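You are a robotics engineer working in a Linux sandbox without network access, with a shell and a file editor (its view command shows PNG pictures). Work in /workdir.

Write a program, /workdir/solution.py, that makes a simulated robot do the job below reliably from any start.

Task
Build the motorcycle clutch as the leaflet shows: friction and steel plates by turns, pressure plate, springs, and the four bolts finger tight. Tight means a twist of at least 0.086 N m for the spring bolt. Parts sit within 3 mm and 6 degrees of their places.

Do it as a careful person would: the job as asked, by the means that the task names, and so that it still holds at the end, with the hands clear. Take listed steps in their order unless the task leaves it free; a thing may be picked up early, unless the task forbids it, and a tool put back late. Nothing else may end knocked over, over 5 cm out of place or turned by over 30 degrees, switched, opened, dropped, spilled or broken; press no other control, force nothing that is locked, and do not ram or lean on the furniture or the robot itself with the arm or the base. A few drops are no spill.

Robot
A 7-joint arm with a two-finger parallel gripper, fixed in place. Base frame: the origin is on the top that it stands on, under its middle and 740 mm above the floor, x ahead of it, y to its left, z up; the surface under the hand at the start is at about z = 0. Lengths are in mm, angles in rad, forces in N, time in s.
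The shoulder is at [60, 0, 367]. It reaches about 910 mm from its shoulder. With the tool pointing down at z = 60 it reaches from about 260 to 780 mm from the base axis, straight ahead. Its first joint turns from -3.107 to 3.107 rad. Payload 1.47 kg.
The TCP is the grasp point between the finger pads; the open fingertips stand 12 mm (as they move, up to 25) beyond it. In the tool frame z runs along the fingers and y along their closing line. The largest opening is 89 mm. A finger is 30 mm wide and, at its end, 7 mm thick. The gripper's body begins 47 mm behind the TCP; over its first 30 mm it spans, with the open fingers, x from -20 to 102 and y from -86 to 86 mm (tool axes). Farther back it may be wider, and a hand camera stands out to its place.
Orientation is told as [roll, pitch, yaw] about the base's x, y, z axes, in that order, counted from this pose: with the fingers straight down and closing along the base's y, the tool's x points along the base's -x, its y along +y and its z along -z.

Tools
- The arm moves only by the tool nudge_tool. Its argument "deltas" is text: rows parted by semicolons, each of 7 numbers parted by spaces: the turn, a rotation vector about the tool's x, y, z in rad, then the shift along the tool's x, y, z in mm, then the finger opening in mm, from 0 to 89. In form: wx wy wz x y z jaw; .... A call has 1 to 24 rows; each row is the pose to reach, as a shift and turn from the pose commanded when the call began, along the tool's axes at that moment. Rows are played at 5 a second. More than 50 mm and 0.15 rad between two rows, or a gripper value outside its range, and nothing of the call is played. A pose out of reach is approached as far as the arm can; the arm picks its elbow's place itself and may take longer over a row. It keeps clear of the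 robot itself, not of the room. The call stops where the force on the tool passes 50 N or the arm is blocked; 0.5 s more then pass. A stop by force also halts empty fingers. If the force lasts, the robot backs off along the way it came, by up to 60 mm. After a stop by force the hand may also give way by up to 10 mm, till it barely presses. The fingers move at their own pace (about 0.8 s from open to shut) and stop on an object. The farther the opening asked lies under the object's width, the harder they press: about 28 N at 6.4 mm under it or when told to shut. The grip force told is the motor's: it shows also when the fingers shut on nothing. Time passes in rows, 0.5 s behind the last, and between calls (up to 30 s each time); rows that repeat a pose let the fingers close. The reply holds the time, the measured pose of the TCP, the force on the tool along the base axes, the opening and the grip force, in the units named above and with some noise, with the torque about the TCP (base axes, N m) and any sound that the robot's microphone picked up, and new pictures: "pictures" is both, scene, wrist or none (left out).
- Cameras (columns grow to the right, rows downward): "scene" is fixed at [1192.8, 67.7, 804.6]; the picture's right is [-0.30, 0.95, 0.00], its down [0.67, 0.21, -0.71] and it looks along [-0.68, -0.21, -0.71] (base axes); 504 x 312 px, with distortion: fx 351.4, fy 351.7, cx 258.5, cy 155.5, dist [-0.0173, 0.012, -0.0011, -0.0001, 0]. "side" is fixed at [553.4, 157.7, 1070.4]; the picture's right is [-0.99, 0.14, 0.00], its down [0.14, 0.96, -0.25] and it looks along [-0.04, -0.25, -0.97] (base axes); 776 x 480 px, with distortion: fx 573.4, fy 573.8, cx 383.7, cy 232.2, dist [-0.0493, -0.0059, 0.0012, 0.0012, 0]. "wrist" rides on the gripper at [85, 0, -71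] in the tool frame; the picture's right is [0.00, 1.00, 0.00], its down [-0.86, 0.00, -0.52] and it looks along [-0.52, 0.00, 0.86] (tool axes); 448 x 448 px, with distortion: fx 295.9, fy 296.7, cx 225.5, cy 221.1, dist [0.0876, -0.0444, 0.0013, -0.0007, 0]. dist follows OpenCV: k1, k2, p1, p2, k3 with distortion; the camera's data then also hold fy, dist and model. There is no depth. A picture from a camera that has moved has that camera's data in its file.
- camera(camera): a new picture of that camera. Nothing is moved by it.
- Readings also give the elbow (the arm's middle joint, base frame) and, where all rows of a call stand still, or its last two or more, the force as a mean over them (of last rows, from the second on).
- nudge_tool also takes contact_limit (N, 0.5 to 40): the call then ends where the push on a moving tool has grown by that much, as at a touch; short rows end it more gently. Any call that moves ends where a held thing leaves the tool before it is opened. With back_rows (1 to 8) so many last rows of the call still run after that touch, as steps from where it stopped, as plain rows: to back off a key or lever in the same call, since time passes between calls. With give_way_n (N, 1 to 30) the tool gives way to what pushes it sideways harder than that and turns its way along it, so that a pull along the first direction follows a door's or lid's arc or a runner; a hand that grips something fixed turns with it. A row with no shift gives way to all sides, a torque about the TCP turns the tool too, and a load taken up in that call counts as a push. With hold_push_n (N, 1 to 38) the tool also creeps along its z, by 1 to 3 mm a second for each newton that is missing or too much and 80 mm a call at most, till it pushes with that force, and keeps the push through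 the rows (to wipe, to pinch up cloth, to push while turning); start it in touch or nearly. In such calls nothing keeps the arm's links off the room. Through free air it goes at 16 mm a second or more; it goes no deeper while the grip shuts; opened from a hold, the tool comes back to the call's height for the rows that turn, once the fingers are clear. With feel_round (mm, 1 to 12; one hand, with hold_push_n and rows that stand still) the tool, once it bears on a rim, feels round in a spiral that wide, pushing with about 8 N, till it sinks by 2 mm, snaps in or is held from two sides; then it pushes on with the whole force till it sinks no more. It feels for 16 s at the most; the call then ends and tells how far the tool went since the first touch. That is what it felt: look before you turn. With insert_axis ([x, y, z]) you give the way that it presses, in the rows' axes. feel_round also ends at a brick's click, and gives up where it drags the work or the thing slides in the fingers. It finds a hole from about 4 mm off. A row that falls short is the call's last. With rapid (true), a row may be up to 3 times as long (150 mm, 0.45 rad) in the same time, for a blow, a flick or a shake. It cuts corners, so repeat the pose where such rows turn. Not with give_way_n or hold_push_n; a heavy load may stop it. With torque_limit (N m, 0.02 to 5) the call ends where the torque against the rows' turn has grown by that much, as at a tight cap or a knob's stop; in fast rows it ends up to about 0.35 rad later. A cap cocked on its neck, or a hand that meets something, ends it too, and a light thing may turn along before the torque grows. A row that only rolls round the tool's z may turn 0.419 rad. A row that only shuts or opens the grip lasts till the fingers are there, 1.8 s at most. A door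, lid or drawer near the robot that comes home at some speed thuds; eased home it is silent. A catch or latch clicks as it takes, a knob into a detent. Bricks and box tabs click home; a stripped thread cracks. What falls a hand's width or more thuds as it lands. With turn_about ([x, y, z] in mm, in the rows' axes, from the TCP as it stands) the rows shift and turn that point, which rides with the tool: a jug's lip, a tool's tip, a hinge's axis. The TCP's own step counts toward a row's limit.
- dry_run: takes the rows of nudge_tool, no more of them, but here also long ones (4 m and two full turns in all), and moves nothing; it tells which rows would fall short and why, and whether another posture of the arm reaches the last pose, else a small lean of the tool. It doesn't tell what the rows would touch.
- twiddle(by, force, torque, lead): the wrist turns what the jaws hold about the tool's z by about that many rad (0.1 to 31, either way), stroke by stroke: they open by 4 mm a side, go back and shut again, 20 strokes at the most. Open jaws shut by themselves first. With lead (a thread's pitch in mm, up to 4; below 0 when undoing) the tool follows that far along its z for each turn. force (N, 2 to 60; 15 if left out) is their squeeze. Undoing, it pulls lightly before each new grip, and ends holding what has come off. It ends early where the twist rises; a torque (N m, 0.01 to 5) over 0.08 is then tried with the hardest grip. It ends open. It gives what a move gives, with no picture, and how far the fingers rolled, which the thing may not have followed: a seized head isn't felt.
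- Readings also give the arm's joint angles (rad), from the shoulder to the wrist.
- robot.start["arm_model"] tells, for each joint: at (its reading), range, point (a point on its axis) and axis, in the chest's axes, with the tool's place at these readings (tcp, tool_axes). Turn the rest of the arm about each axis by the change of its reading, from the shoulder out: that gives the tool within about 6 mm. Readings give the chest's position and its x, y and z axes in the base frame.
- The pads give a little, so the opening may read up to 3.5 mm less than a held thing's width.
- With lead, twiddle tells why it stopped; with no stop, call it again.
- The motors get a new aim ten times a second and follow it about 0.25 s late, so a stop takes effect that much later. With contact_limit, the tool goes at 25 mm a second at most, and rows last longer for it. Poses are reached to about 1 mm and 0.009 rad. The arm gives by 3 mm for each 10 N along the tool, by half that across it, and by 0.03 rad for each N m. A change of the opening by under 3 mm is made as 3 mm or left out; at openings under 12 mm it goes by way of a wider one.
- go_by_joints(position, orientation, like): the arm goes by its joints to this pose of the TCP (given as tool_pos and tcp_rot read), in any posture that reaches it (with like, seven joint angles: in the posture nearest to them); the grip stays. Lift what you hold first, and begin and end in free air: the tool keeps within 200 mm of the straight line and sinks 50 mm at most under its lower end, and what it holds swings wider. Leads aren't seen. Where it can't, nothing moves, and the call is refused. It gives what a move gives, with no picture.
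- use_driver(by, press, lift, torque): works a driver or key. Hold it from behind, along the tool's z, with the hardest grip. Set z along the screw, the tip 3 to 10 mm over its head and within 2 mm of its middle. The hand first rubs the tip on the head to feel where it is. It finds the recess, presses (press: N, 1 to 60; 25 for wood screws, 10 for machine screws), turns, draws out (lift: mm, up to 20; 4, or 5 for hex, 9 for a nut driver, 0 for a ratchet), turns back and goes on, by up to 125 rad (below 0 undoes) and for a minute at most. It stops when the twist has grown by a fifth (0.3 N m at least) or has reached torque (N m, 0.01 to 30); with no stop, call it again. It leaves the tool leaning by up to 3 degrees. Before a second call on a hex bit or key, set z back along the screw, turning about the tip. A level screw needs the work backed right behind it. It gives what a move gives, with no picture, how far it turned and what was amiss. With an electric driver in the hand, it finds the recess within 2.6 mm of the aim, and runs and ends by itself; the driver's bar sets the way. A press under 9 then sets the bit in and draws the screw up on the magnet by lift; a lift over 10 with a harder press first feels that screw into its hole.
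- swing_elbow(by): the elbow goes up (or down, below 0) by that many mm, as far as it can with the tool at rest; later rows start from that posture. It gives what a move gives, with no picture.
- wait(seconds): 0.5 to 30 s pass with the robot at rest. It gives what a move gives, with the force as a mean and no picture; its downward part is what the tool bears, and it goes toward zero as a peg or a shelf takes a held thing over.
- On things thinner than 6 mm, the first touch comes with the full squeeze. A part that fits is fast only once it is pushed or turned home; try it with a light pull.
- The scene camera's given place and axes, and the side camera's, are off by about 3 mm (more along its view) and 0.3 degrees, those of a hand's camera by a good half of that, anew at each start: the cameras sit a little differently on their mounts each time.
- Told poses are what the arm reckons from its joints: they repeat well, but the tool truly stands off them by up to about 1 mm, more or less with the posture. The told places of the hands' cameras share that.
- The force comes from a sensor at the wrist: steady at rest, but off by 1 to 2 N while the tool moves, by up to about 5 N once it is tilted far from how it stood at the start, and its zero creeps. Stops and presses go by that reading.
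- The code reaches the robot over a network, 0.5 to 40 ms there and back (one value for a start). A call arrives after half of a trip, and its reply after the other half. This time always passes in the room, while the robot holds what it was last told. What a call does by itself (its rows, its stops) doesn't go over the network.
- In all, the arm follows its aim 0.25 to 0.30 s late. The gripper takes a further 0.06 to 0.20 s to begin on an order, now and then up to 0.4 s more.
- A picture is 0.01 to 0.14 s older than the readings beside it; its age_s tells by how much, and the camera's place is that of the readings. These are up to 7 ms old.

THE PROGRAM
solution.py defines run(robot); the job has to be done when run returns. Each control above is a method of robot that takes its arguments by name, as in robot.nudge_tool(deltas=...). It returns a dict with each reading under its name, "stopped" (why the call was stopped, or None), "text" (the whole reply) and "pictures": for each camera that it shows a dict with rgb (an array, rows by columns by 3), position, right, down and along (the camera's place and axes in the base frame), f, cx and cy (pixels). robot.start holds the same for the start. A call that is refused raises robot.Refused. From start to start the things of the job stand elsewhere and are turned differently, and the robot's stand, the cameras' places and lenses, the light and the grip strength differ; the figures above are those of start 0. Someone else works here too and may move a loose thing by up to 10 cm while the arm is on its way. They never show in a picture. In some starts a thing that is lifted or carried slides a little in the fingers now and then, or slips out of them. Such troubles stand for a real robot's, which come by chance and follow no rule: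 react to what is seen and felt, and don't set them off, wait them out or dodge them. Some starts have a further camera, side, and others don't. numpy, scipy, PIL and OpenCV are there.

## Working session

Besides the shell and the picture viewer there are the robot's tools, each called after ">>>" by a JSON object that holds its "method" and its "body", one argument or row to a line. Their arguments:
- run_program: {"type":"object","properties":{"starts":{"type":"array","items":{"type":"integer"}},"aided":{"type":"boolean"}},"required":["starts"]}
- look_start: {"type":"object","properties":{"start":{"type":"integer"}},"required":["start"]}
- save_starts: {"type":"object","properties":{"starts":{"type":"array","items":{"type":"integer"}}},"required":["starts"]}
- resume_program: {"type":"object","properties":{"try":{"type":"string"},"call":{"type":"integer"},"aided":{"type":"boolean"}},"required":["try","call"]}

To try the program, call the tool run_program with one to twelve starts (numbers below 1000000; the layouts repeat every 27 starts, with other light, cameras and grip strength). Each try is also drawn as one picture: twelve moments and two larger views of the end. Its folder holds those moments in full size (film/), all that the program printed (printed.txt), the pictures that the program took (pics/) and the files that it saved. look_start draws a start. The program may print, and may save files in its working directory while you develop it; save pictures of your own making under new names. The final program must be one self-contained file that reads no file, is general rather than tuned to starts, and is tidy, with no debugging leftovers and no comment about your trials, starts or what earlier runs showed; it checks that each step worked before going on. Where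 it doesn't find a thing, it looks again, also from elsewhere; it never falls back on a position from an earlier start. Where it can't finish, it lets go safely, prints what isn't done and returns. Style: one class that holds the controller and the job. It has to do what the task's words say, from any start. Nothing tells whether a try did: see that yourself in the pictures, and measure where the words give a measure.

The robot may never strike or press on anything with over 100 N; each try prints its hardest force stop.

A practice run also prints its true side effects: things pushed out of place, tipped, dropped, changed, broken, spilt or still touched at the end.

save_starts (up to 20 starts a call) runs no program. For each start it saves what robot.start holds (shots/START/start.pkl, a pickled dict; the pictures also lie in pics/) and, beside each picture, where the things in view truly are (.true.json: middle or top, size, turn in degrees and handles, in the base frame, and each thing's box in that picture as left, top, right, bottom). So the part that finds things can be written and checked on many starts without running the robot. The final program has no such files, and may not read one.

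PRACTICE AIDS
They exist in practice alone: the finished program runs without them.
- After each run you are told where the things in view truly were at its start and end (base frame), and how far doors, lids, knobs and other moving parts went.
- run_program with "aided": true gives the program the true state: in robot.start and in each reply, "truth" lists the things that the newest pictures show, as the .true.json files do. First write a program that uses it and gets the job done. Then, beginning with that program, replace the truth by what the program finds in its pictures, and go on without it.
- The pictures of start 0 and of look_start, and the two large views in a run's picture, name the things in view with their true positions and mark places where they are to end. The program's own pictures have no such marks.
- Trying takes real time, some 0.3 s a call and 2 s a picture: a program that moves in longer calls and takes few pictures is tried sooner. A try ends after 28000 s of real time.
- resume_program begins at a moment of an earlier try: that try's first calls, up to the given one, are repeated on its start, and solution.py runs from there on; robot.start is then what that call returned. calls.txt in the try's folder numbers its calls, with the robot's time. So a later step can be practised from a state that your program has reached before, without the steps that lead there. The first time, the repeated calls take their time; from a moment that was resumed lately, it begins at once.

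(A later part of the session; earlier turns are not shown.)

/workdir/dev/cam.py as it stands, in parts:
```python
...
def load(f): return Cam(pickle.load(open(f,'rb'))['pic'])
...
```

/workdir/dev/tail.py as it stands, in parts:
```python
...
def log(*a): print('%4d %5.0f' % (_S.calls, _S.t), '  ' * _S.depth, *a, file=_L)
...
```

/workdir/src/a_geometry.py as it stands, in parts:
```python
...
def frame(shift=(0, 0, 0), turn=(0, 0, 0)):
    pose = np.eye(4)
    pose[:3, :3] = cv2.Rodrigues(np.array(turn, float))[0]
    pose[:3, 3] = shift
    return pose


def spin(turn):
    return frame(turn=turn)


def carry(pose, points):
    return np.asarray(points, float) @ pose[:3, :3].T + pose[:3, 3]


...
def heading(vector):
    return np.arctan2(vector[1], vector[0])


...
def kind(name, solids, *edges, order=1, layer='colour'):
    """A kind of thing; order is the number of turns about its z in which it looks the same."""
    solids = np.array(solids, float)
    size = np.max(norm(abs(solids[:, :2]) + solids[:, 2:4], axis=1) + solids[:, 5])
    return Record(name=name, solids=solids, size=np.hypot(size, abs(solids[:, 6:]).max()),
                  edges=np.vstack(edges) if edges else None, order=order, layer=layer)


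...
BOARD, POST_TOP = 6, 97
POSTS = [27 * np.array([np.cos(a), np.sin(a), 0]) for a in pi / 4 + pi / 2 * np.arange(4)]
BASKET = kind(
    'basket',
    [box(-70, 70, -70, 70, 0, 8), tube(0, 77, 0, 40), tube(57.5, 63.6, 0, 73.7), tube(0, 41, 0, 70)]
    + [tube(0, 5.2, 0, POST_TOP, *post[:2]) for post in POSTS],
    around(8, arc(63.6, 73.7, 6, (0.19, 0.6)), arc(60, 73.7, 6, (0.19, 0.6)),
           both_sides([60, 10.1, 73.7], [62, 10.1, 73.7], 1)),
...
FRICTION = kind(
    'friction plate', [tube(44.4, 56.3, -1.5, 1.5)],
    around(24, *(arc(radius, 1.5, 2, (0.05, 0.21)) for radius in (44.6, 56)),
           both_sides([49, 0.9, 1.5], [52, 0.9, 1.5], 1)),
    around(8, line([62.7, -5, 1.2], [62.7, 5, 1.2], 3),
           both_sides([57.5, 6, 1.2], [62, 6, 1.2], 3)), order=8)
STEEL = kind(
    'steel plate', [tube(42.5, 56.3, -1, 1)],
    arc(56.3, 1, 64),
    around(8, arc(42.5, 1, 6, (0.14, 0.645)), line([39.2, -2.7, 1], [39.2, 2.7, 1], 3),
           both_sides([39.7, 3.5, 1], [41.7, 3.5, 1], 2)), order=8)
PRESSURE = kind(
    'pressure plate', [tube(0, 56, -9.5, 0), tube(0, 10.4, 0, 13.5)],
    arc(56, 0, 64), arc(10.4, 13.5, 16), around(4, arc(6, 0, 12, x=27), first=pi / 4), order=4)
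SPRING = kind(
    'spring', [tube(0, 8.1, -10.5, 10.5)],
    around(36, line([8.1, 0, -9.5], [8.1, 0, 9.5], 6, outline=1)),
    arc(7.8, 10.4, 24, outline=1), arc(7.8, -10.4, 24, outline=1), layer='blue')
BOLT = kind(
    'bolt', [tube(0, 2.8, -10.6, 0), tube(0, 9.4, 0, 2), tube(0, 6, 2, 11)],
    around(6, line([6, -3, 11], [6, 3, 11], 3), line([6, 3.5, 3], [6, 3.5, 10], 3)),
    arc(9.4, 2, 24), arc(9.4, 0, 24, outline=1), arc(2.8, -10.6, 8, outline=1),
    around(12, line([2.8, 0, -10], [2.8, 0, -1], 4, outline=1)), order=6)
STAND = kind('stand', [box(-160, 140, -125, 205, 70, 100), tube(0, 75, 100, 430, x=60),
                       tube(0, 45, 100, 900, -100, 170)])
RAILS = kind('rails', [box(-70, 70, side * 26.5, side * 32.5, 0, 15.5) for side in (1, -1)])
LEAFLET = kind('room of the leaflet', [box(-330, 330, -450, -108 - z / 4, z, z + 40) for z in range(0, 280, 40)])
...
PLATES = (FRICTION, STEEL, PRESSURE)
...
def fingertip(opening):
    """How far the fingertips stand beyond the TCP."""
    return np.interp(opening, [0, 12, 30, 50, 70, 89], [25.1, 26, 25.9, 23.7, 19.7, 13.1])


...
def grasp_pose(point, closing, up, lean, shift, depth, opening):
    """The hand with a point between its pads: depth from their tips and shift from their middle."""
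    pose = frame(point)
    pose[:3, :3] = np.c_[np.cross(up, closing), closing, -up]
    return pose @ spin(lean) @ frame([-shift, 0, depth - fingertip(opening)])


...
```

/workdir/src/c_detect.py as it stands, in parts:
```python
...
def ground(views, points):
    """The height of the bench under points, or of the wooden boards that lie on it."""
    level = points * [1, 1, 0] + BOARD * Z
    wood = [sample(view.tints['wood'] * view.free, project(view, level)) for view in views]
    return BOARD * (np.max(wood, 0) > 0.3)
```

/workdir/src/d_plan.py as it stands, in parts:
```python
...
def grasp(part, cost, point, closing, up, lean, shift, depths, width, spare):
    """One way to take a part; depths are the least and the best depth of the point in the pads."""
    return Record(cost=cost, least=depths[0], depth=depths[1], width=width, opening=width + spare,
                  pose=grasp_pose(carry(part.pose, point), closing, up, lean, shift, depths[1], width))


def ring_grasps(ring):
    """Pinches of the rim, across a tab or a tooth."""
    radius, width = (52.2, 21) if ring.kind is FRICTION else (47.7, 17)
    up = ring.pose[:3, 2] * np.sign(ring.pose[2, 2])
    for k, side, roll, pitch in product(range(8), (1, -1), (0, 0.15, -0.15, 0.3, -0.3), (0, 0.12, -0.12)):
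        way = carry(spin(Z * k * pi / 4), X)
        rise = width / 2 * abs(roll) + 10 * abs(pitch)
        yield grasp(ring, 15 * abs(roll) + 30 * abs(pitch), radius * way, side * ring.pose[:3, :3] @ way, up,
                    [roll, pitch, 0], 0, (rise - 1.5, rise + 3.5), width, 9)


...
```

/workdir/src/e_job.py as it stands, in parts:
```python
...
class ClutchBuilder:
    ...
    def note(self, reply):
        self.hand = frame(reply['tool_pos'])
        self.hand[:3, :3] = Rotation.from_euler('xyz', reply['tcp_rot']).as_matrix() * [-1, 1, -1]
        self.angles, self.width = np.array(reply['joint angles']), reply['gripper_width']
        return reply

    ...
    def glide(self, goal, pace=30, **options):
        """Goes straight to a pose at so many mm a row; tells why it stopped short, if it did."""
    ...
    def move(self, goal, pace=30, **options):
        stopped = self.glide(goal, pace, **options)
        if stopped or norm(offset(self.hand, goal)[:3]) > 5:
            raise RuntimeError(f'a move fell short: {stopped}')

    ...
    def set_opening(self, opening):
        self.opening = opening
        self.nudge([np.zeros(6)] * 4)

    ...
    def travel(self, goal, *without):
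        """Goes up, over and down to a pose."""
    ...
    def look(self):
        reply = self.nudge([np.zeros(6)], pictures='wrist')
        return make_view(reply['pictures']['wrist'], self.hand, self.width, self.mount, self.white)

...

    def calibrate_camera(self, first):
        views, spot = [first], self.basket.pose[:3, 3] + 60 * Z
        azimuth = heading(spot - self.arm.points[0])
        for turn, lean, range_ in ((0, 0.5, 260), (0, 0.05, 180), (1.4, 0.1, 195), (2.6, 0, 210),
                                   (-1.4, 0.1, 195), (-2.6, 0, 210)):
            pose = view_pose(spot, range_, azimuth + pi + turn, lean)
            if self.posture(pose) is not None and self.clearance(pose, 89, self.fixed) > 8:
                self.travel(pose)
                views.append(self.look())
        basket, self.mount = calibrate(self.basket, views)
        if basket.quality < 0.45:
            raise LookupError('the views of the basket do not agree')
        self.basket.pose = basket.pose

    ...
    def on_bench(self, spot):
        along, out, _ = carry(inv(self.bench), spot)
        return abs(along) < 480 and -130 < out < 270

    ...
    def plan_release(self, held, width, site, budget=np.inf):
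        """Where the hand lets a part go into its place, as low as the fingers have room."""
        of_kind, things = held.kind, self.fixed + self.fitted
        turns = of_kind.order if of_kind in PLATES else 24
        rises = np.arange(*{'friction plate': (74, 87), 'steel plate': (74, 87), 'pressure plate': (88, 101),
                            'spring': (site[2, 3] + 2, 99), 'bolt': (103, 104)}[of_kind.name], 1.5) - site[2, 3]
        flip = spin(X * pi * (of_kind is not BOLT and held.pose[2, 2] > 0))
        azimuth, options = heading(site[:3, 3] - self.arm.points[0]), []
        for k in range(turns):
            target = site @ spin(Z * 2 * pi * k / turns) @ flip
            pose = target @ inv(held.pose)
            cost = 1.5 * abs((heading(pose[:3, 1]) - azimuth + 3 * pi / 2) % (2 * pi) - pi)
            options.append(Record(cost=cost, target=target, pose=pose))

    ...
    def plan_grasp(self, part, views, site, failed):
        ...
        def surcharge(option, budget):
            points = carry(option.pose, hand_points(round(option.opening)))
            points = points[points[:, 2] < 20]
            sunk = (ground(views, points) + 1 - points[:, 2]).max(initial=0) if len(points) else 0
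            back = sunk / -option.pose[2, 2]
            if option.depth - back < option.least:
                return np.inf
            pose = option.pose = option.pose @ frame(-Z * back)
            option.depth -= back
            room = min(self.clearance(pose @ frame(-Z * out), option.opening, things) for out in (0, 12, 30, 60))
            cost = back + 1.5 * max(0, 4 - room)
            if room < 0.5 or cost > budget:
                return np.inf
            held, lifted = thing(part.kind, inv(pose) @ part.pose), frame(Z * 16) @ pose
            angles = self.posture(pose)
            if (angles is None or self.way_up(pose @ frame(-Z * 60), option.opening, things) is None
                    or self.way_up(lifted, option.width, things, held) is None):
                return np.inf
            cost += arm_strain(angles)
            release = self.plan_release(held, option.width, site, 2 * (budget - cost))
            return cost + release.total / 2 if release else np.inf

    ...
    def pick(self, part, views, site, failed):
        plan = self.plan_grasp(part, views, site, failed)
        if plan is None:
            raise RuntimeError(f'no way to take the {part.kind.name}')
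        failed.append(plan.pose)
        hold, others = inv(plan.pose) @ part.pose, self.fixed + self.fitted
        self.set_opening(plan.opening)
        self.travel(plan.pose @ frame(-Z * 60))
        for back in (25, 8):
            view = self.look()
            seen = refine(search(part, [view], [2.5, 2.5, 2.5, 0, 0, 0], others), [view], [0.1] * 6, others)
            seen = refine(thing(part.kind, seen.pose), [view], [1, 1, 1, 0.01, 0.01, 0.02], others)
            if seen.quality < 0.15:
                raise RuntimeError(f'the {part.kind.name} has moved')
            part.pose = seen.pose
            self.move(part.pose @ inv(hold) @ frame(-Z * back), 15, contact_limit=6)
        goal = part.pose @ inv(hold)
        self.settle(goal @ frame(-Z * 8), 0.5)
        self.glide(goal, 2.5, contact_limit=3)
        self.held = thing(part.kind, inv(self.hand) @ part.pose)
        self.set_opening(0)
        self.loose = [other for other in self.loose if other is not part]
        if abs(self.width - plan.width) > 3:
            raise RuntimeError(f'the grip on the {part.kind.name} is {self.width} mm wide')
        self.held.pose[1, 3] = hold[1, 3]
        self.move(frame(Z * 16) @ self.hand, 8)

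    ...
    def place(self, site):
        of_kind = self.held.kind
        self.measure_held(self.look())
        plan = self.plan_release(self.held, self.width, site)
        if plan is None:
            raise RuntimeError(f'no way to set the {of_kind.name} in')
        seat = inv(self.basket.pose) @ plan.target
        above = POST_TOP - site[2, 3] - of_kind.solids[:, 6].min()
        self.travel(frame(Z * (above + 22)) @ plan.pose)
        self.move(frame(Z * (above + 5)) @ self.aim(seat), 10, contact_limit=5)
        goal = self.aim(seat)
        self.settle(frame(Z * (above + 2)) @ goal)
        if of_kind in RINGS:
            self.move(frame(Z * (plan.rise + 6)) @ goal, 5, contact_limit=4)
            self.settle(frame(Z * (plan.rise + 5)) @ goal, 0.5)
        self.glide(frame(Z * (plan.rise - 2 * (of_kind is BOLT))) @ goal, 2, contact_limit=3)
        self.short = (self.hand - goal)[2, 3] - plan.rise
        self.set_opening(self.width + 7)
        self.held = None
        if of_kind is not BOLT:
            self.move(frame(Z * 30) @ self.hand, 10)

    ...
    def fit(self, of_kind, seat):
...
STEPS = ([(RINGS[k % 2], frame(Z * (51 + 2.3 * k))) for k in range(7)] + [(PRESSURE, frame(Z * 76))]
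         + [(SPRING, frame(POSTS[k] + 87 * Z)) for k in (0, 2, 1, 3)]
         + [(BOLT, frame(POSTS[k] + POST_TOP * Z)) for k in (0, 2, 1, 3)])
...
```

```bash
cd /workdir; cat dev/base.py | sed -n 12,110p; cat dev/e5.py | head -60; grep -h "" runs/00[2-5]_start3/printed.txt | head -50 | cut -c1-220
```

```text
class Base:
    def __init__(self, robot):
        self.r = robot
        self.take(robot.start)
        self.jaw = float(np.clip(robot.start['gripper_width'], 0, 89))
        self.n = 0
        self.cp, self.cR = self.p.copy(), self.R.copy()
    def take(self, d):
        self.d = d
        self.p = np.array(d['tool_pos'], float)
        self.R = rpy2R(d['tcp_rot'])
        return d
    def rows(self, p, R, jaw=None, step=45, astep=0.14):
        jaw = self.jaw if jaw is None else jaw
        dp = self.cR.T @ (np.array(p, float) - self.cp)
        w = Rot.from_matrix(self.cR.T @ R).as_rotvec()
        n = int(max(1, np.ceil(np.linalg.norm(dp) / step), np.ceil(np.linalg.norm(w) / astep)))
        return [list(w * k / n) + list(dp * k / n) + [jaw] for k in range(1, n + 1)]
    def fmt(self, rows): return '; '.join(' '.join('%.4f' % v for v in r) for r in rows)
    def move(self, p, R=None, jaw=None, step=45, astep=0.14, hold=0, **kw):
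        R = self.cR if R is None else R
        if jaw is not None: self.jaw = jaw
        while True:
            rows = self.rows(p, R, None, step, astep)
            more = len(rows) + hold > 24
            rows = rows[:20] if more else rows + [rows[-1]] * hold
            d = self.take(self.r.nudge_tool(deltas=self.fmt(rows), **kw))
            self.cp = self.cp + self.cR @ np.array(rows[-1][3:6]); self.cR = self.cR @ Rot.from_rotvec(rows[-1][:3]).as_matrix()
            if d['stopped'] or np.linalg.norm(self.cp - self.p) > 2: self.cp, self.cR = self.p.copy(), self.R.copy()
            if d['stopped'] or not more: break
        return d
    def show(self, tag=''):
        d = self.d
        print(tag, 't', d['t'], 'p', d['tool_pos'], 'r', d['tcp_rot'], 'F', d['contact_force'], 'T', d['torque'], 'w', d['gripper_width'], 'g', d['grip_force'], 'q', d['joint angles'], 'stop', d['stopped'])
    def snap(self, tag, cam='wrist'):
        d = self.r.camera(camera=cam)
        pic = d['pictures'][cam]
        pickle.dump(dict(pic=pic, p=self.p, R=self.R, truth=d.get('truth')), open(f'{tag}.pkl', 'wb'))
        cv2.imwrite(f'{tag}.png', pic['rgb'][:, :, ::-1])
        return pic
    def view_pose(self, target, dist, yaw, lean):
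        """camera looks at target from dist; tool leaned about its y"""
        R = rz(yaw) @ ry(lean) @ R0
        along = R @ np.array([-0.519, 0, 0.855])
        return np.array(target, float) - along * dist - R @ CAM, R

class Kin:
    def __init__(s, start):
        m = start['arm_model']
        s.at = np.array(m['at']); s.rng = np.array(m['range'])
        o = np.array(start['chest position'], float)
        s.pt = np.array(m['point']) + o
        s.ax = np.array(m['axis']); s.ax /= np.linalg.norm(s.ax, axis=1, keepdims=True)
        s.p0 = np.array(m['tcp']) + o
        u, _, v = np.linalg.svd(np.array(m['tool_axes']).T); s.R0 = u @ v
    def fk(s, q):
        R = np.eye(3); t = np.zeros(3); pts = []; axs = []
        Rs = Rot.from_rotvec(s.ax * (np.array(q) - s.at)[:, None]).as_matrix()
        for i in range(7):
            pts.append(R @ s.pt[i] + t); axs.append(R @ s.ax[i])
            t = t + R @ (s.pt[i] - Rs[i] @ s.pt[i]); R = R @ Rs[i]
        return R @ s.p0 + t, R @ s.R0, np.array(pts), np.array(axs)
    def ik(s, p, R):
        p = np.array(p, float)
        az = np.arctan2(p[1], p[0] - 60)
        yaw = np.arctan2(-R[1, 0], -R[0, 0])
        q = np.array([az, 0.4, 0, 2.0, 0, 0.74, (az - yaw) % (2 * np.pi) - np.pi])
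        lo, hi = s.rng[:, 0] + 0.06, s.rng[:, 1] - 0.06
        lo[3] = 0.42
        q = np.clip(q, lo, hi)
        for it in range(150):
            a, B, pts, axs = s.fk(q)
            e = np.r_[(p - a) / 300, Rot.from_matrix(R @ B.T).as_rotvec()]
            J = np.vstack([np.cross(axs, a - pts).T / 300, axs.T])
            w = np.array([0, 0, 1, 0, 1, 0, 0]) * (3e-3 if it < 60 else 1e-6)
            free = np.ones(7, bool)
            for _ in range(2):
                Jf = J * free
                dq = np.linalg.solve(Jf.T @ Jf + np.diag(w + 2e-3), Jf.T @ e - w * q * free)
                free &= ~((q + dq < lo) & (q <= lo + 1e-9) | (q + dq > hi) & (q >= hi - 1e-9))
            q = np.clip(q + dq * min(1, 0.3 / (np.abs(dq).max() + 1e-12)), lo, hi)
        return q, np.linalg.norm(e) * 300

def jump(b, p, R):
    q, e = b.kin.ik(p, R)
    d = b.take(b.r.go_by_joints(position=[float(v) for v in p], orientation=[float(v) for v in R2rpy(R)], like=[float(v) for v in q]))
    b.cp, b.cR = np.array(p, float), R
    print('  ik', q.round(2), round(e, 1))
    return d
def tool(yaw, lean=0, roll=0): return rz(yaw) @ ry(lean) @ rx(roll) @ R0
def run(robot):
    b = Base(robot); b.kin = Kin(robot.start)
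    pi=np.pi
    B=np.array([510.2,16.3,0])
    def ring(C,yaw,side,kind,tilt,tag):
        off=52 if kind=='f' else 47.7
        u=np.array([np.cos(yaw),np.sin(yaw),0])*side
        R=rz(yaw)@ry(-tilt)@tool(pi/2)
        G=np.array([C[0],C[1],17.3])+u*off
        z=R[:,2]; P=G-z*(26-(4 if not tilt else 6))
        out=np.array([70 if C[0]<250 else 0,0,0])
        jump(b,P+out+[0,0,120],R); b.move(P+out+[0,0,20],R,jaw=30 if kind=='f' else 26); b.move(P-z*15,R,hold=1)
        b.move(P,R,step=3,contact_limit=3); b.move(b.cp,jaw=0,hold=3); b.show('shut')
        b.move(P+[0,0,15],step=8); b.move(P+out+[0,0,20]); b.move(P+out+[0,0,120])
        R2=rz(-yaw)@R
        G2=B+[side*off,0,0]; P2=G2+rz(-yaw)@(P-G)
        jump(b,P2+[0,0,130],R2); b.move(P2+[0,0,100],R2,hold=1)
        b.move(P2+[0,0,70],step=2,contact_limit=1.5); b.show('touch'); b.snap(tag+'b')
        b.move(b.cp,jaw=32,hold=3); b.move(b.cp-R2[:,2]*50); b.snap(tag+'d')
        print([ (t['name'][0],t['centre'],t['yaw'],t['tilt']) for t in b.d.get('truth',[]) or robot.camera(camera='wrist')['truth'] if abs(t['centre'][0]-510)<9])
    jump(b,[510,100,250],tool(pi/2))
    ring([695,-3],0,-1,'f',0,'r0')
    ring([325,-3],0,1,'s',0,'r1')
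    ring([695,157],0,-1,'f',0,'r2')
    ring([313,158],np.radians(4),1,'s',0,'r3')
    ring([850,-3],0,-1,'f',0.15,'r4')
    ring([170,157],0,1,'s',0,'r5')
    ring([850,157],0,-1,'f',0.25,'r6')
    # pressure plate
    R=rz(np.radians(6))@ry(0.3)@tool(pi)
    G=np.array([189,-8,20.]); z=R[:,2]; P=G-z*26
    jump(b,[330,0,170],R); b.show(); b.move(P-z*40+[40,0,0],R,jaw=36); b.show(); b.move(P-z*25,R); b.show(); b.snap('pp0')
    b.move(P,R,step=3,contact_limit=3); b.show('down'); b.move(b.cp,jaw=0,hold=3); b.show('shut'); b.snap('pp1')
    b.move(P+[10,0,25],step=8); b.move(P+[80,0,28]); b.move(P+[130,0,130]); b.show(); b.snap('pp2')
    R2=rz(np.radians(-6))@R
    P2=B-R2[:,2]*26
    jump(b,P2+[0,0,140],R2); b.move(P2+[0,0,118],R2,hold=1); b.snap('pp3')
    b.move(P2+[0,0,100],step=2,contact_limit=2); b.show('touch'); b.snap('pp4')
    b.move(b.cp,jaw=32,hold=3); b.move(b.cp-R2[:,2]*50); b.snap('pp5')
/workdir/runs/003_start3 ['.link', 'solution.py', 'printed.txt', 'pics'] True
['Refused', 'start']
 t 0.0 p [379.9, 374.6, 364.6] r [0.0, 0.0, -0.002] F [0.0, 0.0, 0.0] T [0.0, 0.0, 0.0] w 88.8 g 0.1 q [0.742, 0.056, 0.126, 1.868, -0.007, 1.22, -2.271] stop None
[{'name': 'friction plate', 'centre': [695.0, 157.0, 18.0], 'size': [126.0, 126.0, 3.0], 'yaw': 180.0, 'tilt': 0, 'foot_top_z': [16.0, 19.0]}, {'name': 'steel plate', 'centre': [313.0, 158.0, 17.0], 'size': [113.0, 113.0
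 t 1.8 p [480.4, 150.0, 300.1] r [0.002, 0.002, 0.0] F [-0.1, 0.0, 0.2] T [0.01, -0.02, 0.01] w 88.8 g 0.1 q [0.469, -0.047, -0.126, 2.173, -0.003, 1.016, -2.796] stop None
t: 1.8
tool_pos: [480.4, 150.0, 300.1]
tcp_rot: [0.002, 0.002, 0.0]
contact_force: [-0.1, 0.0, 0.2]
torque: [0.01, -0.02, 0.01]
gripper_width: 88.8
grip_force: 0.1
joint angles: [0.469, -0.047, -0.126, 2.173, -0.003, 1.016, -2.796]
elbow: [96.9, 10.9, 662.0]
joints allow a turn about the tool's z of: [5.76, -0.175]
chest position: [0.0, 0.0, 367.0]
chest axes: [[1.0, 0.0, 0.0], [0.0, 1.0, 0.0], [0.0, 0.0, 1.0]]
 t 4.8 p [400.2, -125.3, 266.3] r [0.002, -0.099, -1.571] F [-0.2, 0.1, 0.4] T [-0.02, -0.03, 0.01] w 88.8 g 0.1 q [-0.002, -0.318, -0.297, 2.543, -0.243, 0.888, -1.705] stop None
 t 6.1 p [510.7, -124.6, 265.1] r [0.0, -0.102, -1.568] F [-0.2, 0.0, 0.6] T [0.03, -0.04, 0.0] w 88.8 g 0.1 q [0.052, 0.052, -0.286, 2.176, -0.108, 0.894, -1.74] stop None
 t 7.3 p [619.3, -126.4, 265.1] r [-0.002, -0.102, -1.568] F [-0.1, -0.1, 0.2] T [0.01, -0.01, 0.0] w 88.8 g 0.1 q [0.024, 0.396, -0.248, 1.723, -0.007, 1.014, -1.773] stop None
 t 11.6 p [509.0, 29.4, 188.9] r [0.0, 0.3, -0.007] F [0.7, -0.5, -0.3] T [0.09, 0.11, -0.03] w 88.8 g 0.1 q [-0.054, 0.344, 0.119, 1.984, -0.019, 1.115, -3.06] stop None
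would fall short: row 1 (row 1: joint 7 at its end (1 is at the shoulder); short by 284.0 mm and 0.0 rad; no clear posture reaches the last pose from here)
 t 9.8 p [475.0, 19.9, 124.6] r [0.003, 0.546, 3.138] F [-0.8, 1.0, 0.9] T [-0.14, -0.03, -0.06] w 88.8 g 0.1 q [0.922, 0.478, -1.002, 2.77, -0.654, -0.586, 0.766] stop None
 t 13.0 p [524.4, 20.1, 131.3] r [0.0, 0.002, -3.14] F [-0.5, -0.1, 0.3] T [0.01, -0.07, 0.0] w 88.8 g 0.1 q [-0.211, 0.332, 0.248, 2.265, -0.152, 0.557, 0.15] stop None
 t 15.8 p [520.9, 29.8, 132.2] r [-0.003, -0.002, -2.358] F [0.1, 0.0, -0.1] T [0.0, 0.01, 0.0] w 88.8 g 0.0 q [-0.328, 0.34, 0.384, 2.267, -0.23, 0.574, -0.553] stop None
 t 18.7 p [510.9, -15.1, 125.4] r [-0.004, 0.548, -1.578] F [0.3, 0.0, -0.9] T [0.07, 0.05, 0.02] w 88.8 g 0.0 q [-1.075, 0.592, 0.85, 2.224, 0.148, 0.67, -1.972] stop None
 t 21.1 p [511.0, 34.0, 131.0] r [0.003, -0.004, -1.572] F [-0.1, 0.1, 0.2] T [-0.01, -0.02, 0.0] w 88.8 g 0.1 q [-0.468, 0.34, 0.527, 2.306, -0.328, 0.559, -1.253] stop None
 t 23.4 p [510.1, 71.6, 128.1] r [0.003, -0.351, -1.567] F [-0.1, 0.1, 0.8] T [0.02, -0.01, 0.0] w 88.8 g 0.1 q [-0.099, 0.401, 0.389, 2.18, -0.7, 0.817, -0.759] stop None
 t 26.3 p [508.4, 21.8, 132.0] r [-0.002, 0.101, -0.784] F [0.1, -0.1, -0.2] T [0.01, 0.03, 0.0] w 88.8 g 0.1 q [-0.663, 0.405, 0.682, 2.25, -0.297, 0.668, -2.129] stop None
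 t 30.3 p [514.2, 22.8, 131.4] r [0.002, 0.107, -2.349] F [-0.3, 0.1, -0.1] T [-0.03, -0.03, -0.01] w 88.8 g 0.0 q [-0.374, 0.291, 0.387, 2.375, -0.082, 0.422, -0.724] stop None
 t 34.2 p [514.7, 17.2, 132.5] r [0.002, 0.099, 2.358] F [0.1, 0.3, 0.4] T [-0.04, 0.03, -0.01] w 88.8 g 0.1 q [0.087, 0.272, -0.033, 2.361, -0.154, 0.447, 0.976] stop None
 t 37.0 p [511.1, 25.0, 132.2] r [0.004, 0.199, 1.569] F [0.1, 0.1, 0.5] T [-0.01, 0.01, -0.01] w 88.8 g 0.0 q [0.288, 0.309, -0.169, 2.285, -0.262, 0.597, 1.918] stop None
 t 40.9 p [504.4, 20.5, 160.0] r [-0.003, 0.297, 3.136] F [-0.6, 0.7, 0.4] T [-0.11, -0.06, -0.03] w 88.8 g 0.0 q [-0.115, 0.117, 0.141, 2.59, -0.15, 0.14, 0.171] stop None
 t 45.4 p [658.6, 157.3, 81.8] r [0.002, 0.546, 3.14] F [-0.5, 0.9, 1.1] T [-0.12, 0.02, -0.07] w 88.8 g 0.1 q [0.539, 0.768, -0.377, 1.984, -0.703, -0.133, 1.056] stop None
 t 49.8 p [698.6, 156.8, 92.5] r [0.0, 0.002, -3.139] F [0.2, 0.2, 0.0] T [-0.03, 0.03, 0.0] w 88.8 g 0.2 q [0.033, 0.967, 0.302, 1.314, -0.318, 0.906, 0.407] stop None
 t 55.2 p [328.7, -3.6, 91.5] r [-0.005, 0.003, 3.14] F [0.0, 0.1, 0.0] T [-0.01, 0.01, 0.0] w 88.8 g 0.0 q [-0.363, -0.002, 0.354, 2.957, 0.033, 0.185, -0.038] stop None
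 t 61.2 p [293.6, 157.0, 89.9] r [-0.001, 0.299, -3.14] F [-0.4, 0.7, 0.8] T [-0.1, -0.02, -0.03] w 88.8 g 0.1 q [1.073, 0.099, -0.62, 2.813, -1.888, 0.075, 2.34] stop None
 t 65.6 p [292.4, -2.9, 84.6] r [0.005, 0.504, -3.14] F [-1.0, 1.2, 0.6] T [-0.17, -0.08, -0.09] w 88.8 g 0.0 q [1.201, -0.41, -1.702, 3.035, -2.805, 0.412, 2.199] stop None
 t 70.9 p [253.9, -7.7, 163.2] r [0.0, -0.099, 3.142] F [0.3, 0.2, -0.1] T [-0.03, 0.06, 0.0] w 88.8 g 0.0 q [-1.719, -0.389, 1.461, 2.655, -2.578, -0.717, 2.391] stop None
 t 74.6 p [259.6, -7.9, 203.5] r [0.007, 0.002, 3.142] F [0.0, 0.1, 0.0] T [-0.01, 0.0, 0.0] w 88.8 g 0.1 q [-1.347, -0.499, 1.023, 2.691, -2.553, -0.813, 2.33] stop None
 t 79.9 p [489.9, 200.2, 114.6] r [0.0, 0.403, 3.14] F [-1.0, 0.9, 0.8] T [-0.13, -0.08, -0.05] w 88.8 g 0.0 q [-1.808, -0.791, 2.035, 2.15, -1.827, -0.51, 2.484] stop None
 t 84.4 p [449.2, 251.0, 68.5] r [0.0, -0.197, -3.136] F [0.3, -0.1, -0.6] T [0.02, 0.06, -0.01] w 88.8 g 0.2 q [-2.103, -1.278, 2.136, 1.408, -2.035, -1.288, 2.971] stop None
 t 88.8 p [427.8, 99.6, 76.8] r [0.002, 0.004, 3.14] F [0.0, 0.1, 0.1] T [-0.02, 0.0, 0.0] w 88.8 g 0.1 q [-2.121, -0.925, 2.091, 2.112, -1.991, -0.859, 2.386] stop None
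 t 93.2 p [551.2, 212.7, 127.0] r [-0.002, -0.143, -3.138] F [0.2, 0.1, -0.1] T [-0.02, 0.04, -0.01] w 88.8 g 0.0 q [-2.421, -1.524, 1.71, 0.798, -1.709, -1.648, 3.07] stop None
  ik [-0.2   0.84 -0.    1.42 -0.    0.89 -0.2 ] 0.0
 t 3.1 p [690.2, -130.7, 119.6] r [-0.002, -0.005, 3.141] F [0.1, 0.0, 0.0] T [-0.01, 0.02, 0.0] w 88.8 g 0.0 q [-0.204, 0.845, -0.002, 1.408, 0.002, 0.894, -0.206] stop None
touch 89 t 8.6 p [690.5, -129.9, 13.1] r [0.002, 0.004, -3.14] F [0.0, -0.2, 0.6] T [0.03, -0.02, 0.0] w 88.8 g 0.0 q [-0.201, 1.061, -0.002, 1.353, 0.002, 0.723, -0.204] stop stopped in row 16: the force on the tool cha
   wait t 9.7 p [690.3, -129.9, 13.1] r [0.004, 0.004, -3.142] F [0.2, 0.1, 0.6] T [0.0, 0.01, -0.01] w 88.8 g 0.0 q [-0.201, 1.061, -0.003, 1.354, 0.0, 0.723, -0.202] stop None
touch 70 t 14.2 p [690.7, -130.3, 19.7] r [-0.002, -0.002, -3.142] F [-0.2, -0.1, 0.1] T [0.02, -0.03, 0.0] w 69.9 g 0.1 q [-0.204, 1.051, 0.0, 1.351, 0.003, 0.742, -0.208] stop stopped in row 12: the force on the tool c
   wait t 15.2 p [690.7, -130.3, 19.8] r [-0.004, -0.002, -3.142] F [-0.1, 0.1, 0.3] T [-0.02, -0.02, 0.0] w 69.9 g 0.2 q [-0.204, 1.051, 0.0, 1.351, 0.003, 0.744, -0.208] stop None
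```

```bash
cd /workdir; cat >> dev/tail.py <<'E'
def restore(b, f):
    st = _pk.load(open(f, 'rb'))
    K = {k.name: k for k in (BASKET, FRICTION, STEEL, PRESSURE, SPRING, BOLT, STAND, RAILS, LEAFLET)}
    for k in st:
        if k not in ('hand', 'angles', 'width'): setattr(b, k, st[k])
    for t in b.fixed + b.fitted + b.loose: t.kind = K[t.kind.name]
E
dev/mk; cat > dev/hook.py <<'E'
restore(b,'/workdir/runs/014_start2/state32.pkl')
for P in ([707.5,-203.8,0],[447,67,0],[329,-44,0]):
  for op in (30,0):
    b.set_opening(op)
    g=frame(np.array(P)+[0,0,50.])@spin(Z*-2.353)@spin(Y*pi)
    b.travel(g,*b.loose)
    b.glide(frame(-Z*25)@g,1,contact_limit=1.5)
    r=b.note(b.robot.wait(seconds=1))
    log(op,b.hand[2,3]-6,r['contact_force'])
    b.move(g)
    v=b.look()
E
```

```text
(no output)
```

>>> {"method": "resume_program", "body": {
  "try": "014_start2",
  "call": 32
}}

```text
start 2: the program ran to its end; ended at 144 s after 47 calls; force stops 0; side effects: none; picture: runs/016_start2/film.png
truly, at the start (base frame, mm): friction plate middle [709.0, -204.0, 18.0], turned 135.0 degrees; steel plate middle [447.0, 67.0, 17.0], turned 137.0 degrees; friction plate middle [595.0, -317.0, 18.0], turned 135.0 degrees; steel plate middle [329.0, -44.0, 17.0], turned 133.0 degrees; friction plate middle [818.0, -313.0, 18.0], turned 135.0 degrees; steel plate middle [337.0, 168.0, 17.0], turned 135.0 degrees; friction plate middle [705.0, -426.0, 18.0], turned 135.0 degrees; pressure plate middle [233.0, 64.0, 18.0], turned 139.0 degrees; clutch spring middle [581.0, -149.0, 11.0], turned -159.0 degrees; clutch spring middle [607.0, -99.0, 17.0], turned 121.0 degrees; clutch spring middle [566.0, -111.0, 11.0], turned -35.0 degrees; clutch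 spring middle [512.0, -4.0, 17.0], turned -103.0 degrees; spring bolt middle [697.0, -74.0, 11.0], turned 16.0 degrees; spring bolt middle [651.0, -21.0, 11.0], turned 89.0 degrees; spring bolt middle [581.0, -42.0, 17.0], turned -2.0 degrees; spring bolt middle [589.0, 47.0, 11.0], turned -61.0 degrees
truly, at the end (base frame, mm): friction plate middle [709.0, -204.0, 18.0], turned 135.0 degrees; steel plate middle [447.0, 67.0, 17.0], turned 137.0 degrees; friction plate middle [595.0, -317.0, 18.0], turned 135.0 degrees; steel plate middle [329.0, -44.0, 17.0], turned 133.0 degrees; friction plate middle [818.0, -313.0, 18.0], turned 135.0 degrees; steel plate middle [337.0, 168.0, 17.0], turned 135.0 degrees; friction plate middle [705.0, -426.0, 18.0], turned 135.0 degrees; pressure plate middle [233.0, 64.0, 18.0], turned 139.0 degrees; clutch spring middle [581.0, -149.0, 11.0], turned -159.0 degrees; clutch spring middle [607.0, -99.0, 17.0], turned 121.0 degrees; clutch spring middle [566.0, -111.0, 11.0], turned -35.0 degrees; clutch spring middle [512.0, -4.0, 17.0], turned -103.0 degrees; spring bolt middle [697.0, -74.0, 11.0], turned 16.0 degrees; spring bolt middle [651.0, -21.0, 11.0], turned 89.0 degrees; spring bolt middle [581.0, -42.0, 17.0], turned -2.0 degrees; spring bolt middle [589.0, 47.0, 11.0], turned -61.0 degrees
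fitted 0 real 44
```

```bash
cd /workdir; dev/lg 016
```

```text
   4    72  * nudge_tool stopped in row 23: the force on the tool changed by as much as was asked; the commanded pose now lies on the row's line, as far along as the tool got [707.9, -203.8, 29.7] F [-0.1, -0.3, 0.2] w 29.9 {'stop
   5    73  30 23.7 [0.0, -0.2, 0.1]
  12    86  * nudge_tool stopped in row 23: the force on the tool changed by as much as was asked; the commanded pose now lies on the row's line, as far along as the tool got [707.9, -204.4, 29.1] F [0.1, -0.3, 0.2] w 0.0 {'stoppe
  13    87  0 23.1 [0.0, 0.0, -0.1]
  20   101  * nudge_tool stopped in row 22: the force on the tool changed by as much as was asked; the commanded pose now lies on the row's line, as far along as the tool got [446.6, 66.8, 30.3] F [-0.2, 0.0, 0.0] w 29.9 {'stopped
  21   102  30 24.3 [-0.1, -0.2, 0.1]
  28   114  * nudge_tool stopped in row 23: the force on the tool changed by as much as was asked; the commanded pose now lies on the row's line, as far along as the tool got [447.5, 67.4, 29.7] F [0.0, -0.1, 0.0] w 0.0 {'stopped 
  29   116  0 23.7 [-0.2, -0.2, 0.1]
  36   128  * nudge_tool stopped in row 22: the force on the tool changed by as much as was asked; the commanded pose now lies on the row's line, as far along as the tool got [328.7, -44.3, 30.5] F [0.1, -0.1, 0.1] w 29.9 {'stoppe
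  37   130  30 24.5 [0.1, -0.3, 0.1]
  44   141  * nudge_tool stopped in row 23: the force on the tool changed by as much as was asked; the commanded pose now lies on the row's line, as far along as the tool got [329.4, -43.8, 30.0] F [-0.3, -0.1, 0.3] w 0.0 {'stoppe
  45   143  0 24.0 [-0.1, -0.2, 0.2]
```

```bash
cd /workdir; python3 - <<'E'
p='src/a_geometry.py'; s=open(p).read()
s=s.replace("[25.1, 26, 25.9, 23.7, 19.7, 13.1]","[24.3, 25.1, 25, 22.8, 18.8, 12.2]")
open(p,'w').write(s)
p='src/d_plan.py'; s=open(p).read()
s=s.replace("(rise - 1.5, rise + 3.5)","(rise - 1.5, rise + 4)")
open(p,'w').write(s)
p='src/e_job.py'; s=open(p).read()
s=s.replace('''    def calibrate_camera(self, first):
        views, spot = [first], self.basket.pose[:3, 3] + 60 * Z
        azimuth = heading(spot - self.arm.points[0])
''','''    def feel_height(self, azimuth):
        """Touches a post with the shut fingers, which ties what is seen to the fingertips."""
        self.set_opening(0)
        top = carry(self.basket.pose, POSTS[0] + POST_TOP * Z)
        pose = grasp_pose(top, carry(spin(Z * azimuth), -Y), Z, 0 * Z, 0, -8, 0)
        self.travel(pose)
        if not self.glide(frame(-14 * Z) @ pose, 1, contact_limit=1.5):
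            raise LookupError('the basket is not to be felt')
        self.basket.pose[2, 3] = self.hand[2, 3] - fingertip(0) - POST_TOP
        self.move(frame(30 * Z) @ pose)
        self.set_opening(89)

    def calibrate_camera(self, first):
        views, spot = [first], self.basket.pose[:3, 3] + 60 * Z
        azimuth = heading(spot - self.arm.points[0])
        self.feel_height(azimuth)
''')
s=s.replace("""[of_kind.name], 1.5) - site[2, 3]""","""[of_kind.name], 1.5) - seat[2, 3]""")
s=s.replace("'spring': (site[2, 3] + 2, 99)","'spring': (seat[2, 3] + 2, 99)")
s=s.replace("        turns = of_kind.order if of_kind in PLATES else 24\n","        turns, seat = of_kind.order if of_kind in PLATES else 24, inv(self.basket.pose) @ site\n")
s=s.replace("above = POST_TOP - site[2, 3] - of_kind","above = POST_TOP - seat[2, 3] - of_kind")
s=s.replace("(ground(views, points) + 1 - points[:, 2])","(ground(views, points) + self.basket.pose[2, 3] + 1 - points[:, 2])")
s=s.replace("""        return abs(along) < 480 and -130 < out < 270""","""        plates = [part.pose[:2, 3] for part in self.loose if part.kind in PLATES]
        return abs(along) < 480 and -130 < out < 270 and all(norm(spot[:2] - middle) > 66 for middle in plates)""")
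open(p,'w').write(s)
E
rm dev/hook.py; dev/mk
```

```text
(no output)
```

>>> {"method": "run_program", "body": {
  "starts": [2],
  "aided": true
}}

```text
start 2: the program ran to its end; ended at 95 s after 51 calls; force stops 0; side effects: cl plate4 is still touched; picture: runs/017_start2/film.png
truly, at the start (base frame, mm): friction plate middle [709.0, -204.0, 18.0], turned 135.0 degrees; steel plate middle [447.0, 67.0, 17.0], turned 137.0 degrees; friction plate middle [595.0, -317.0, 18.0], turned 135.0 degrees; steel plate middle [329.0, -44.0, 17.0], turned 133.0 degrees; friction plate middle [818.0, -313.0, 18.0], turned 135.0 degrees; steel plate middle [337.0, 168.0, 17.0], turned 135.0 degrees; friction plate middle [705.0, -426.0, 18.0], turned 135.0 degrees; pressure plate middle [233.0, 64.0, 18.0], turned 139.0 degrees; clutch spring middle [581.0, -149.0, 11.0], turned -159.0 degrees; clutch spring middle [607.0, -99.0, 17.0], turned 121.0 degrees; clutch spring middle [566.0, -111.0, 11.0], turned -35.0 degrees; clutch spring middle [512.0, -4.0, 17.0], turned -103.0 degrees; spring bolt middle [697.0, -74.0, 11.0], turned 16.0 degrees; spring bolt middle [651.0, -21.0, 11.0], turned 89.0 degrees; spring bolt middle [581.0, -42.0, 17.0], turned -2.0 degrees; spring bolt middle [589.0, 47.0, 11.0], turned -61.0 degrees
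truly, at the end (base frame, mm): friction plate middle [709.0, -204.0, 18.0], turned 135.0 degrees; steel plate middle [447.0, 67.0, 17.0], turned 137.0 degrees; friction plate middle [595.0, -317.0, 18.0], turned 135.0 degrees; steel plate middle [329.0, -44.0, 17.0], turned 133.0 degrees; friction plate middle [831.0, -322.0, 25.0], turned 136.0 degrees; steel plate middle [337.0, 168.0, 17.0], turned 135.0 degrees; friction plate middle [705.0, -426.0, 18.0], turned 135.0 degrees; pressure plate middle [233.0, 64.0, 18.0], turned 139.0 degrees; clutch spring middle [581.0, -149.0, 11.0], turned -159.0 degrees; clutch spring middle [607.0, -99.0, 17.0], turned 121.0 degrees; clutch spring middle [566.0, -111.0, 11.0], turned -35.0 degrees; clutch spring middle [512.0, -4.0, 17.0], turned -103.0 degrees; spring bolt middle [697.0, -74.0, 11.0], turned 16.0 degrees; spring bolt middle [651.0, -21.0, 11.0], turned 89.0 degrees; spring bolt middle [581.0, -42.0, 17.0], turned -2.0 degrees; spring bolt middle [589.0, 47.0, 11.0], turned -61.0 degrees
CRASH  pick
    raise RuntimeError(f'the grip on the {part.kind.name} is {self.width} mm wide')
RuntimeError: the grip on the friction plate is 0.0 mm wide

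fitted 0 real 65
```

```bash
cd /workdir; sed -i "s/log('\*', name, d.get('stopped'), \(.*\), {k: v for k, v in d.items() if k not in _KEYS})/log('*', name, (d.get('stopped') or '')[:60], \1, {k: v for k, v in d.items() if k not in _KEYS and not k.startswith('stop')} or '')/" dev/tail.py; dev/lg 017 200
```

```text
   6    11  locate_basket v3 [bas<479.1 -172.2 0.0|y-225 t0.0>q0.58 <479.1 -172.2 0.0|y-45 t0.0>] 
  10    18    * nudge_tool stopped in row 11: the force on the tool changed by as much as was asked; the commanded pose now lies on the row's line, as far along as the tool got [452.4, -172.0, 120.7] 
  26    42  calibrate_camera  [bas<477.7 -172.0 -0.6|y-225 t0.0>q0.58 [ 0.1  0.4  2.2 -2.  -1.   0.7]] 
  31    57  survey  [ste<445.4 66.5 19.2|y2 t0.1>q0.56 ste<336.4 166.6 18.2|y0 t0.3>q0.57 ste<328.9 -43.7 18.5|y-2 t0.3>q0.48 pre<232.7 63.3 11.7|y-41 t3.3>q0.62 fri<593.9 -317.7 17.7|y0 t0.5>q0.47 fr
  38    74  survey  [ste<445.4 66.5 19.2|y2 t0.1>q0.56 ste<336.4 166.6 18.2|y0 t0.3>q0.57 ste<328.9 -43.7 18.5|y-2 t0.3>q0.48 pre<232.7 63.3 11.7|y-41 t3.3>q0.62 fri<593.9 -317.7 17.7|y0 t0.5>q0.47 fr
  38    74  ===== friction plate 0
  41    80  inspect [fri<816.8 -313.9 17.7|y0 t0.3>q0.66 [v15]]  
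  41    80    plan_grasp {cost=5.68 least=1.65 depth=5.21 width=21 opening=30 pose=<775.7 -273.0 36.8|y-135 t17.0> total=11.13}  
  51    95    * nudge_tool stopped in row 3: the held thing left the tool; the commanded pose is now the measured one [776.5, -272.8, 37.2] F [1.0, 0.4, 0.2] w 0.0 {'stopped in row 3': 'the held thing
  51    95  pick RAISED RuntimeError('the grip on the friction plate is 0.0 mm wide')
Traceback (most recent call last):
RuntimeError: the grip on the friction plate is 0.0 mm wide
```

```bash
cd /workdir; python3 - <<'E'
p='src/d_plan.py'; s=open(p).read()
s=s.replace("""    for k, side, roll, pitch in product(range(8), (1, -1), (0, 0.15, -0.15, 0.3, -0.3), (0, 0.12, -0.12)):""",
"""    for k, side, roll, pitch in product(range(8), (1, -1), np.arange(-7, 8) / 20, (0, 0.06, -0.06, 0.12, -0.12)):""")
s=s.replace("grasp(ring, 15 * abs(roll) + 30 * abs(pitch)","grasp(ring, 30 * abs(roll) + 40 * abs(pitch)")
s=s.replace("(rise - 1.5, rise + 4), width, 9)","(rise - 1.5, rise + 4), width, 6)")
open(p,'w').write(s)
p='src/e_job.py'; s=open(p).read()
s=s.replace("""            sunk = (ground(views, points) + self.basket.pose[2, 3] + 1 - points[:, 2]).max(initial=0) if len(points) else 0
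            back = sunk / -option.pose[2, 2]
""","""            sunk = (ground(views, points) + self.basket.pose[2, 3] - points[:, 2]).max() if len(points) else -9
            back, option.touch = max(sunk, 0) / -option.pose[2, 2], sunk > -1
""")
s=s.replace("""        self.glide(goal, 2.5, contact_limit=3)
""","""        self.glide(goal @ frame(Z * 2 * plan.touch), 1.5, contact_limit=2)
""")
open(p,'w').write(s)
E
cat > dev/hook.py <<'E'
restore(b,'/workdir/runs/017_start2/state38.pkl')
for of_kind, seat in STEPS[len(b.fitted):]: b.fit(of_kind, seat)
E
dev/mk
```

```text
(no output)
```

>>> {"method": "resume_program", "body": {
  "try": "017_start2",
  "call": 38,
  "aided": true
}}

```text
start 2: the program ran to its end; ended at 101 s after 14 calls; force stops 0; side effects: cl plate4 is still touched; picture: runs/018_start2/film.png
truly, at the start (base frame, mm): friction plate middle [709.0, -204.0, 18.0], turned 135.0 degrees; steel plate middle [447.0, 67.0, 17.0], turned 137.0 degrees; friction plate middle [595.0, -317.0, 18.0], turned 135.0 degrees; steel plate middle [329.0, -44.0, 17.0], turned 133.0 degrees; friction plate middle [818.0, -313.0, 18.0], turned 135.0 degrees; steel plate middle [337.0, 168.0, 17.0], turned 135.0 degrees; friction plate middle [705.0, -426.0, 18.0], turned 135.0 degrees; pressure plate middle [233.0, 64.0, 18.0], turned 139.0 degrees; clutch spring middle [581.0, -149.0, 11.0], turned -159.0 degrees; clutch spring middle [607.0, -99.0, 17.0], turned 121.0 degrees; clutch spring middle [566.0, -111.0, 11.0], turned -35.0 degrees; clutch spring middle [512.0, -4.0, 17.0], turned -103.0 degrees; spring bolt middle [697.0, -74.0, 11.0], turned 16.0 degrees; spring bolt middle [651.0, -21.0, 11.0], turned 89.0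 degrees; spring bolt middle [581.0, -42.0, 17.0], turned -2.0 degrees; spring bolt middle [589.0, 47.0, 11.0], turned -61.0 degrees
truly, at the end (base frame, mm): friction plate middle [709.0, -204.0, 18.0], turned 135.0 degrees; steel plate middle [447.0, 67.0, 17.0], turned 137.0 degrees; friction plate middle [595.0, -317.0, 18.0], turned 135.0 degrees; steel plate middle [329.0, -44.0, 17.0], turned 133.0 degrees; friction plate middle [818.0, -312.0, 34.0], turned 136.0 degrees; steel plate middle [337.0, 168.0, 17.0], turned 135.0 degrees; friction plate middle [705.0, -426.0, 18.0], turned 135.0 degrees; pressure plate middle [233.0, 64.0, 18.0], turned 139.0 degrees; clutch spring middle [581.0, -149.0, 11.0], turned -159.0 degrees; clutch spring middle [607.0, -99.0, 17.0], turned 121.0 degrees; clutch spring middle [566.0, -111.0, 11.0], turned -35.0 degrees; clutch spring middle [512.0, -4.0, 17.0], turned -103.0 degrees; spring bolt middle [697.0, -74.0, 11.0], turned 16.0 degrees; spring bolt middle [651.0, -21.0, 11.0], turned 89.0 degrees; spring bolt middle [581.0, -42.0, 17.0], turned -2.0 degrees; spring bolt middle [589.0, 47.0, 11.0], turned -61.0 degrees
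CRASH e "solution.py", line 1020, in place
    raise RuntimeError(f'no way to set the {of_kind.name} in')
RuntimeError: no way to set the friction plate in

fitted 0 real 51
```

```bash
cd /workdir; dev/lg 018 200
```

```text
   0     0  ===== friction plate 0
   3    77  inspect [fri<816.6 -313.7 17.5|y0 t0.4>q0.66 [v1]]  
   3    77    plan_grasp {cost=8.68 least=1.12 depth=6.62 width=21 opening=27 pose=<776.3 -273.6 35.0|y-135 t14.7> touch=True total=13.98}  (7s)
  11    97    * nudge_tool stopped in row 7: the force on the tool changed by as much a [777.1, -273.1, 33.4] F [0.3, 0.6, 0.1] w 26.9 
  13   100  pick  [21.20 fri<-0.2 50.6 29.9|y-134 t14.3>q0.00 [-0.3  1.4 -0.   0.6 -0.1  0.9 -1.1]] (8s)
  14   100    measure_held fri<817.4 -311.8 33.1|y1 t0.3>q0.64 [fri<0.2 50.3 29.6|y-135 t14.3>q0.64 21.20 v4 true-est [ 0.6 -0.2  0.9] tilt 0] 
  14   100    plan_release   
  14   100  place RAISED RuntimeError('no way to set the friction plate in')
Traceback (most recent call last):
RuntimeError: no way to set the friction plate in
```

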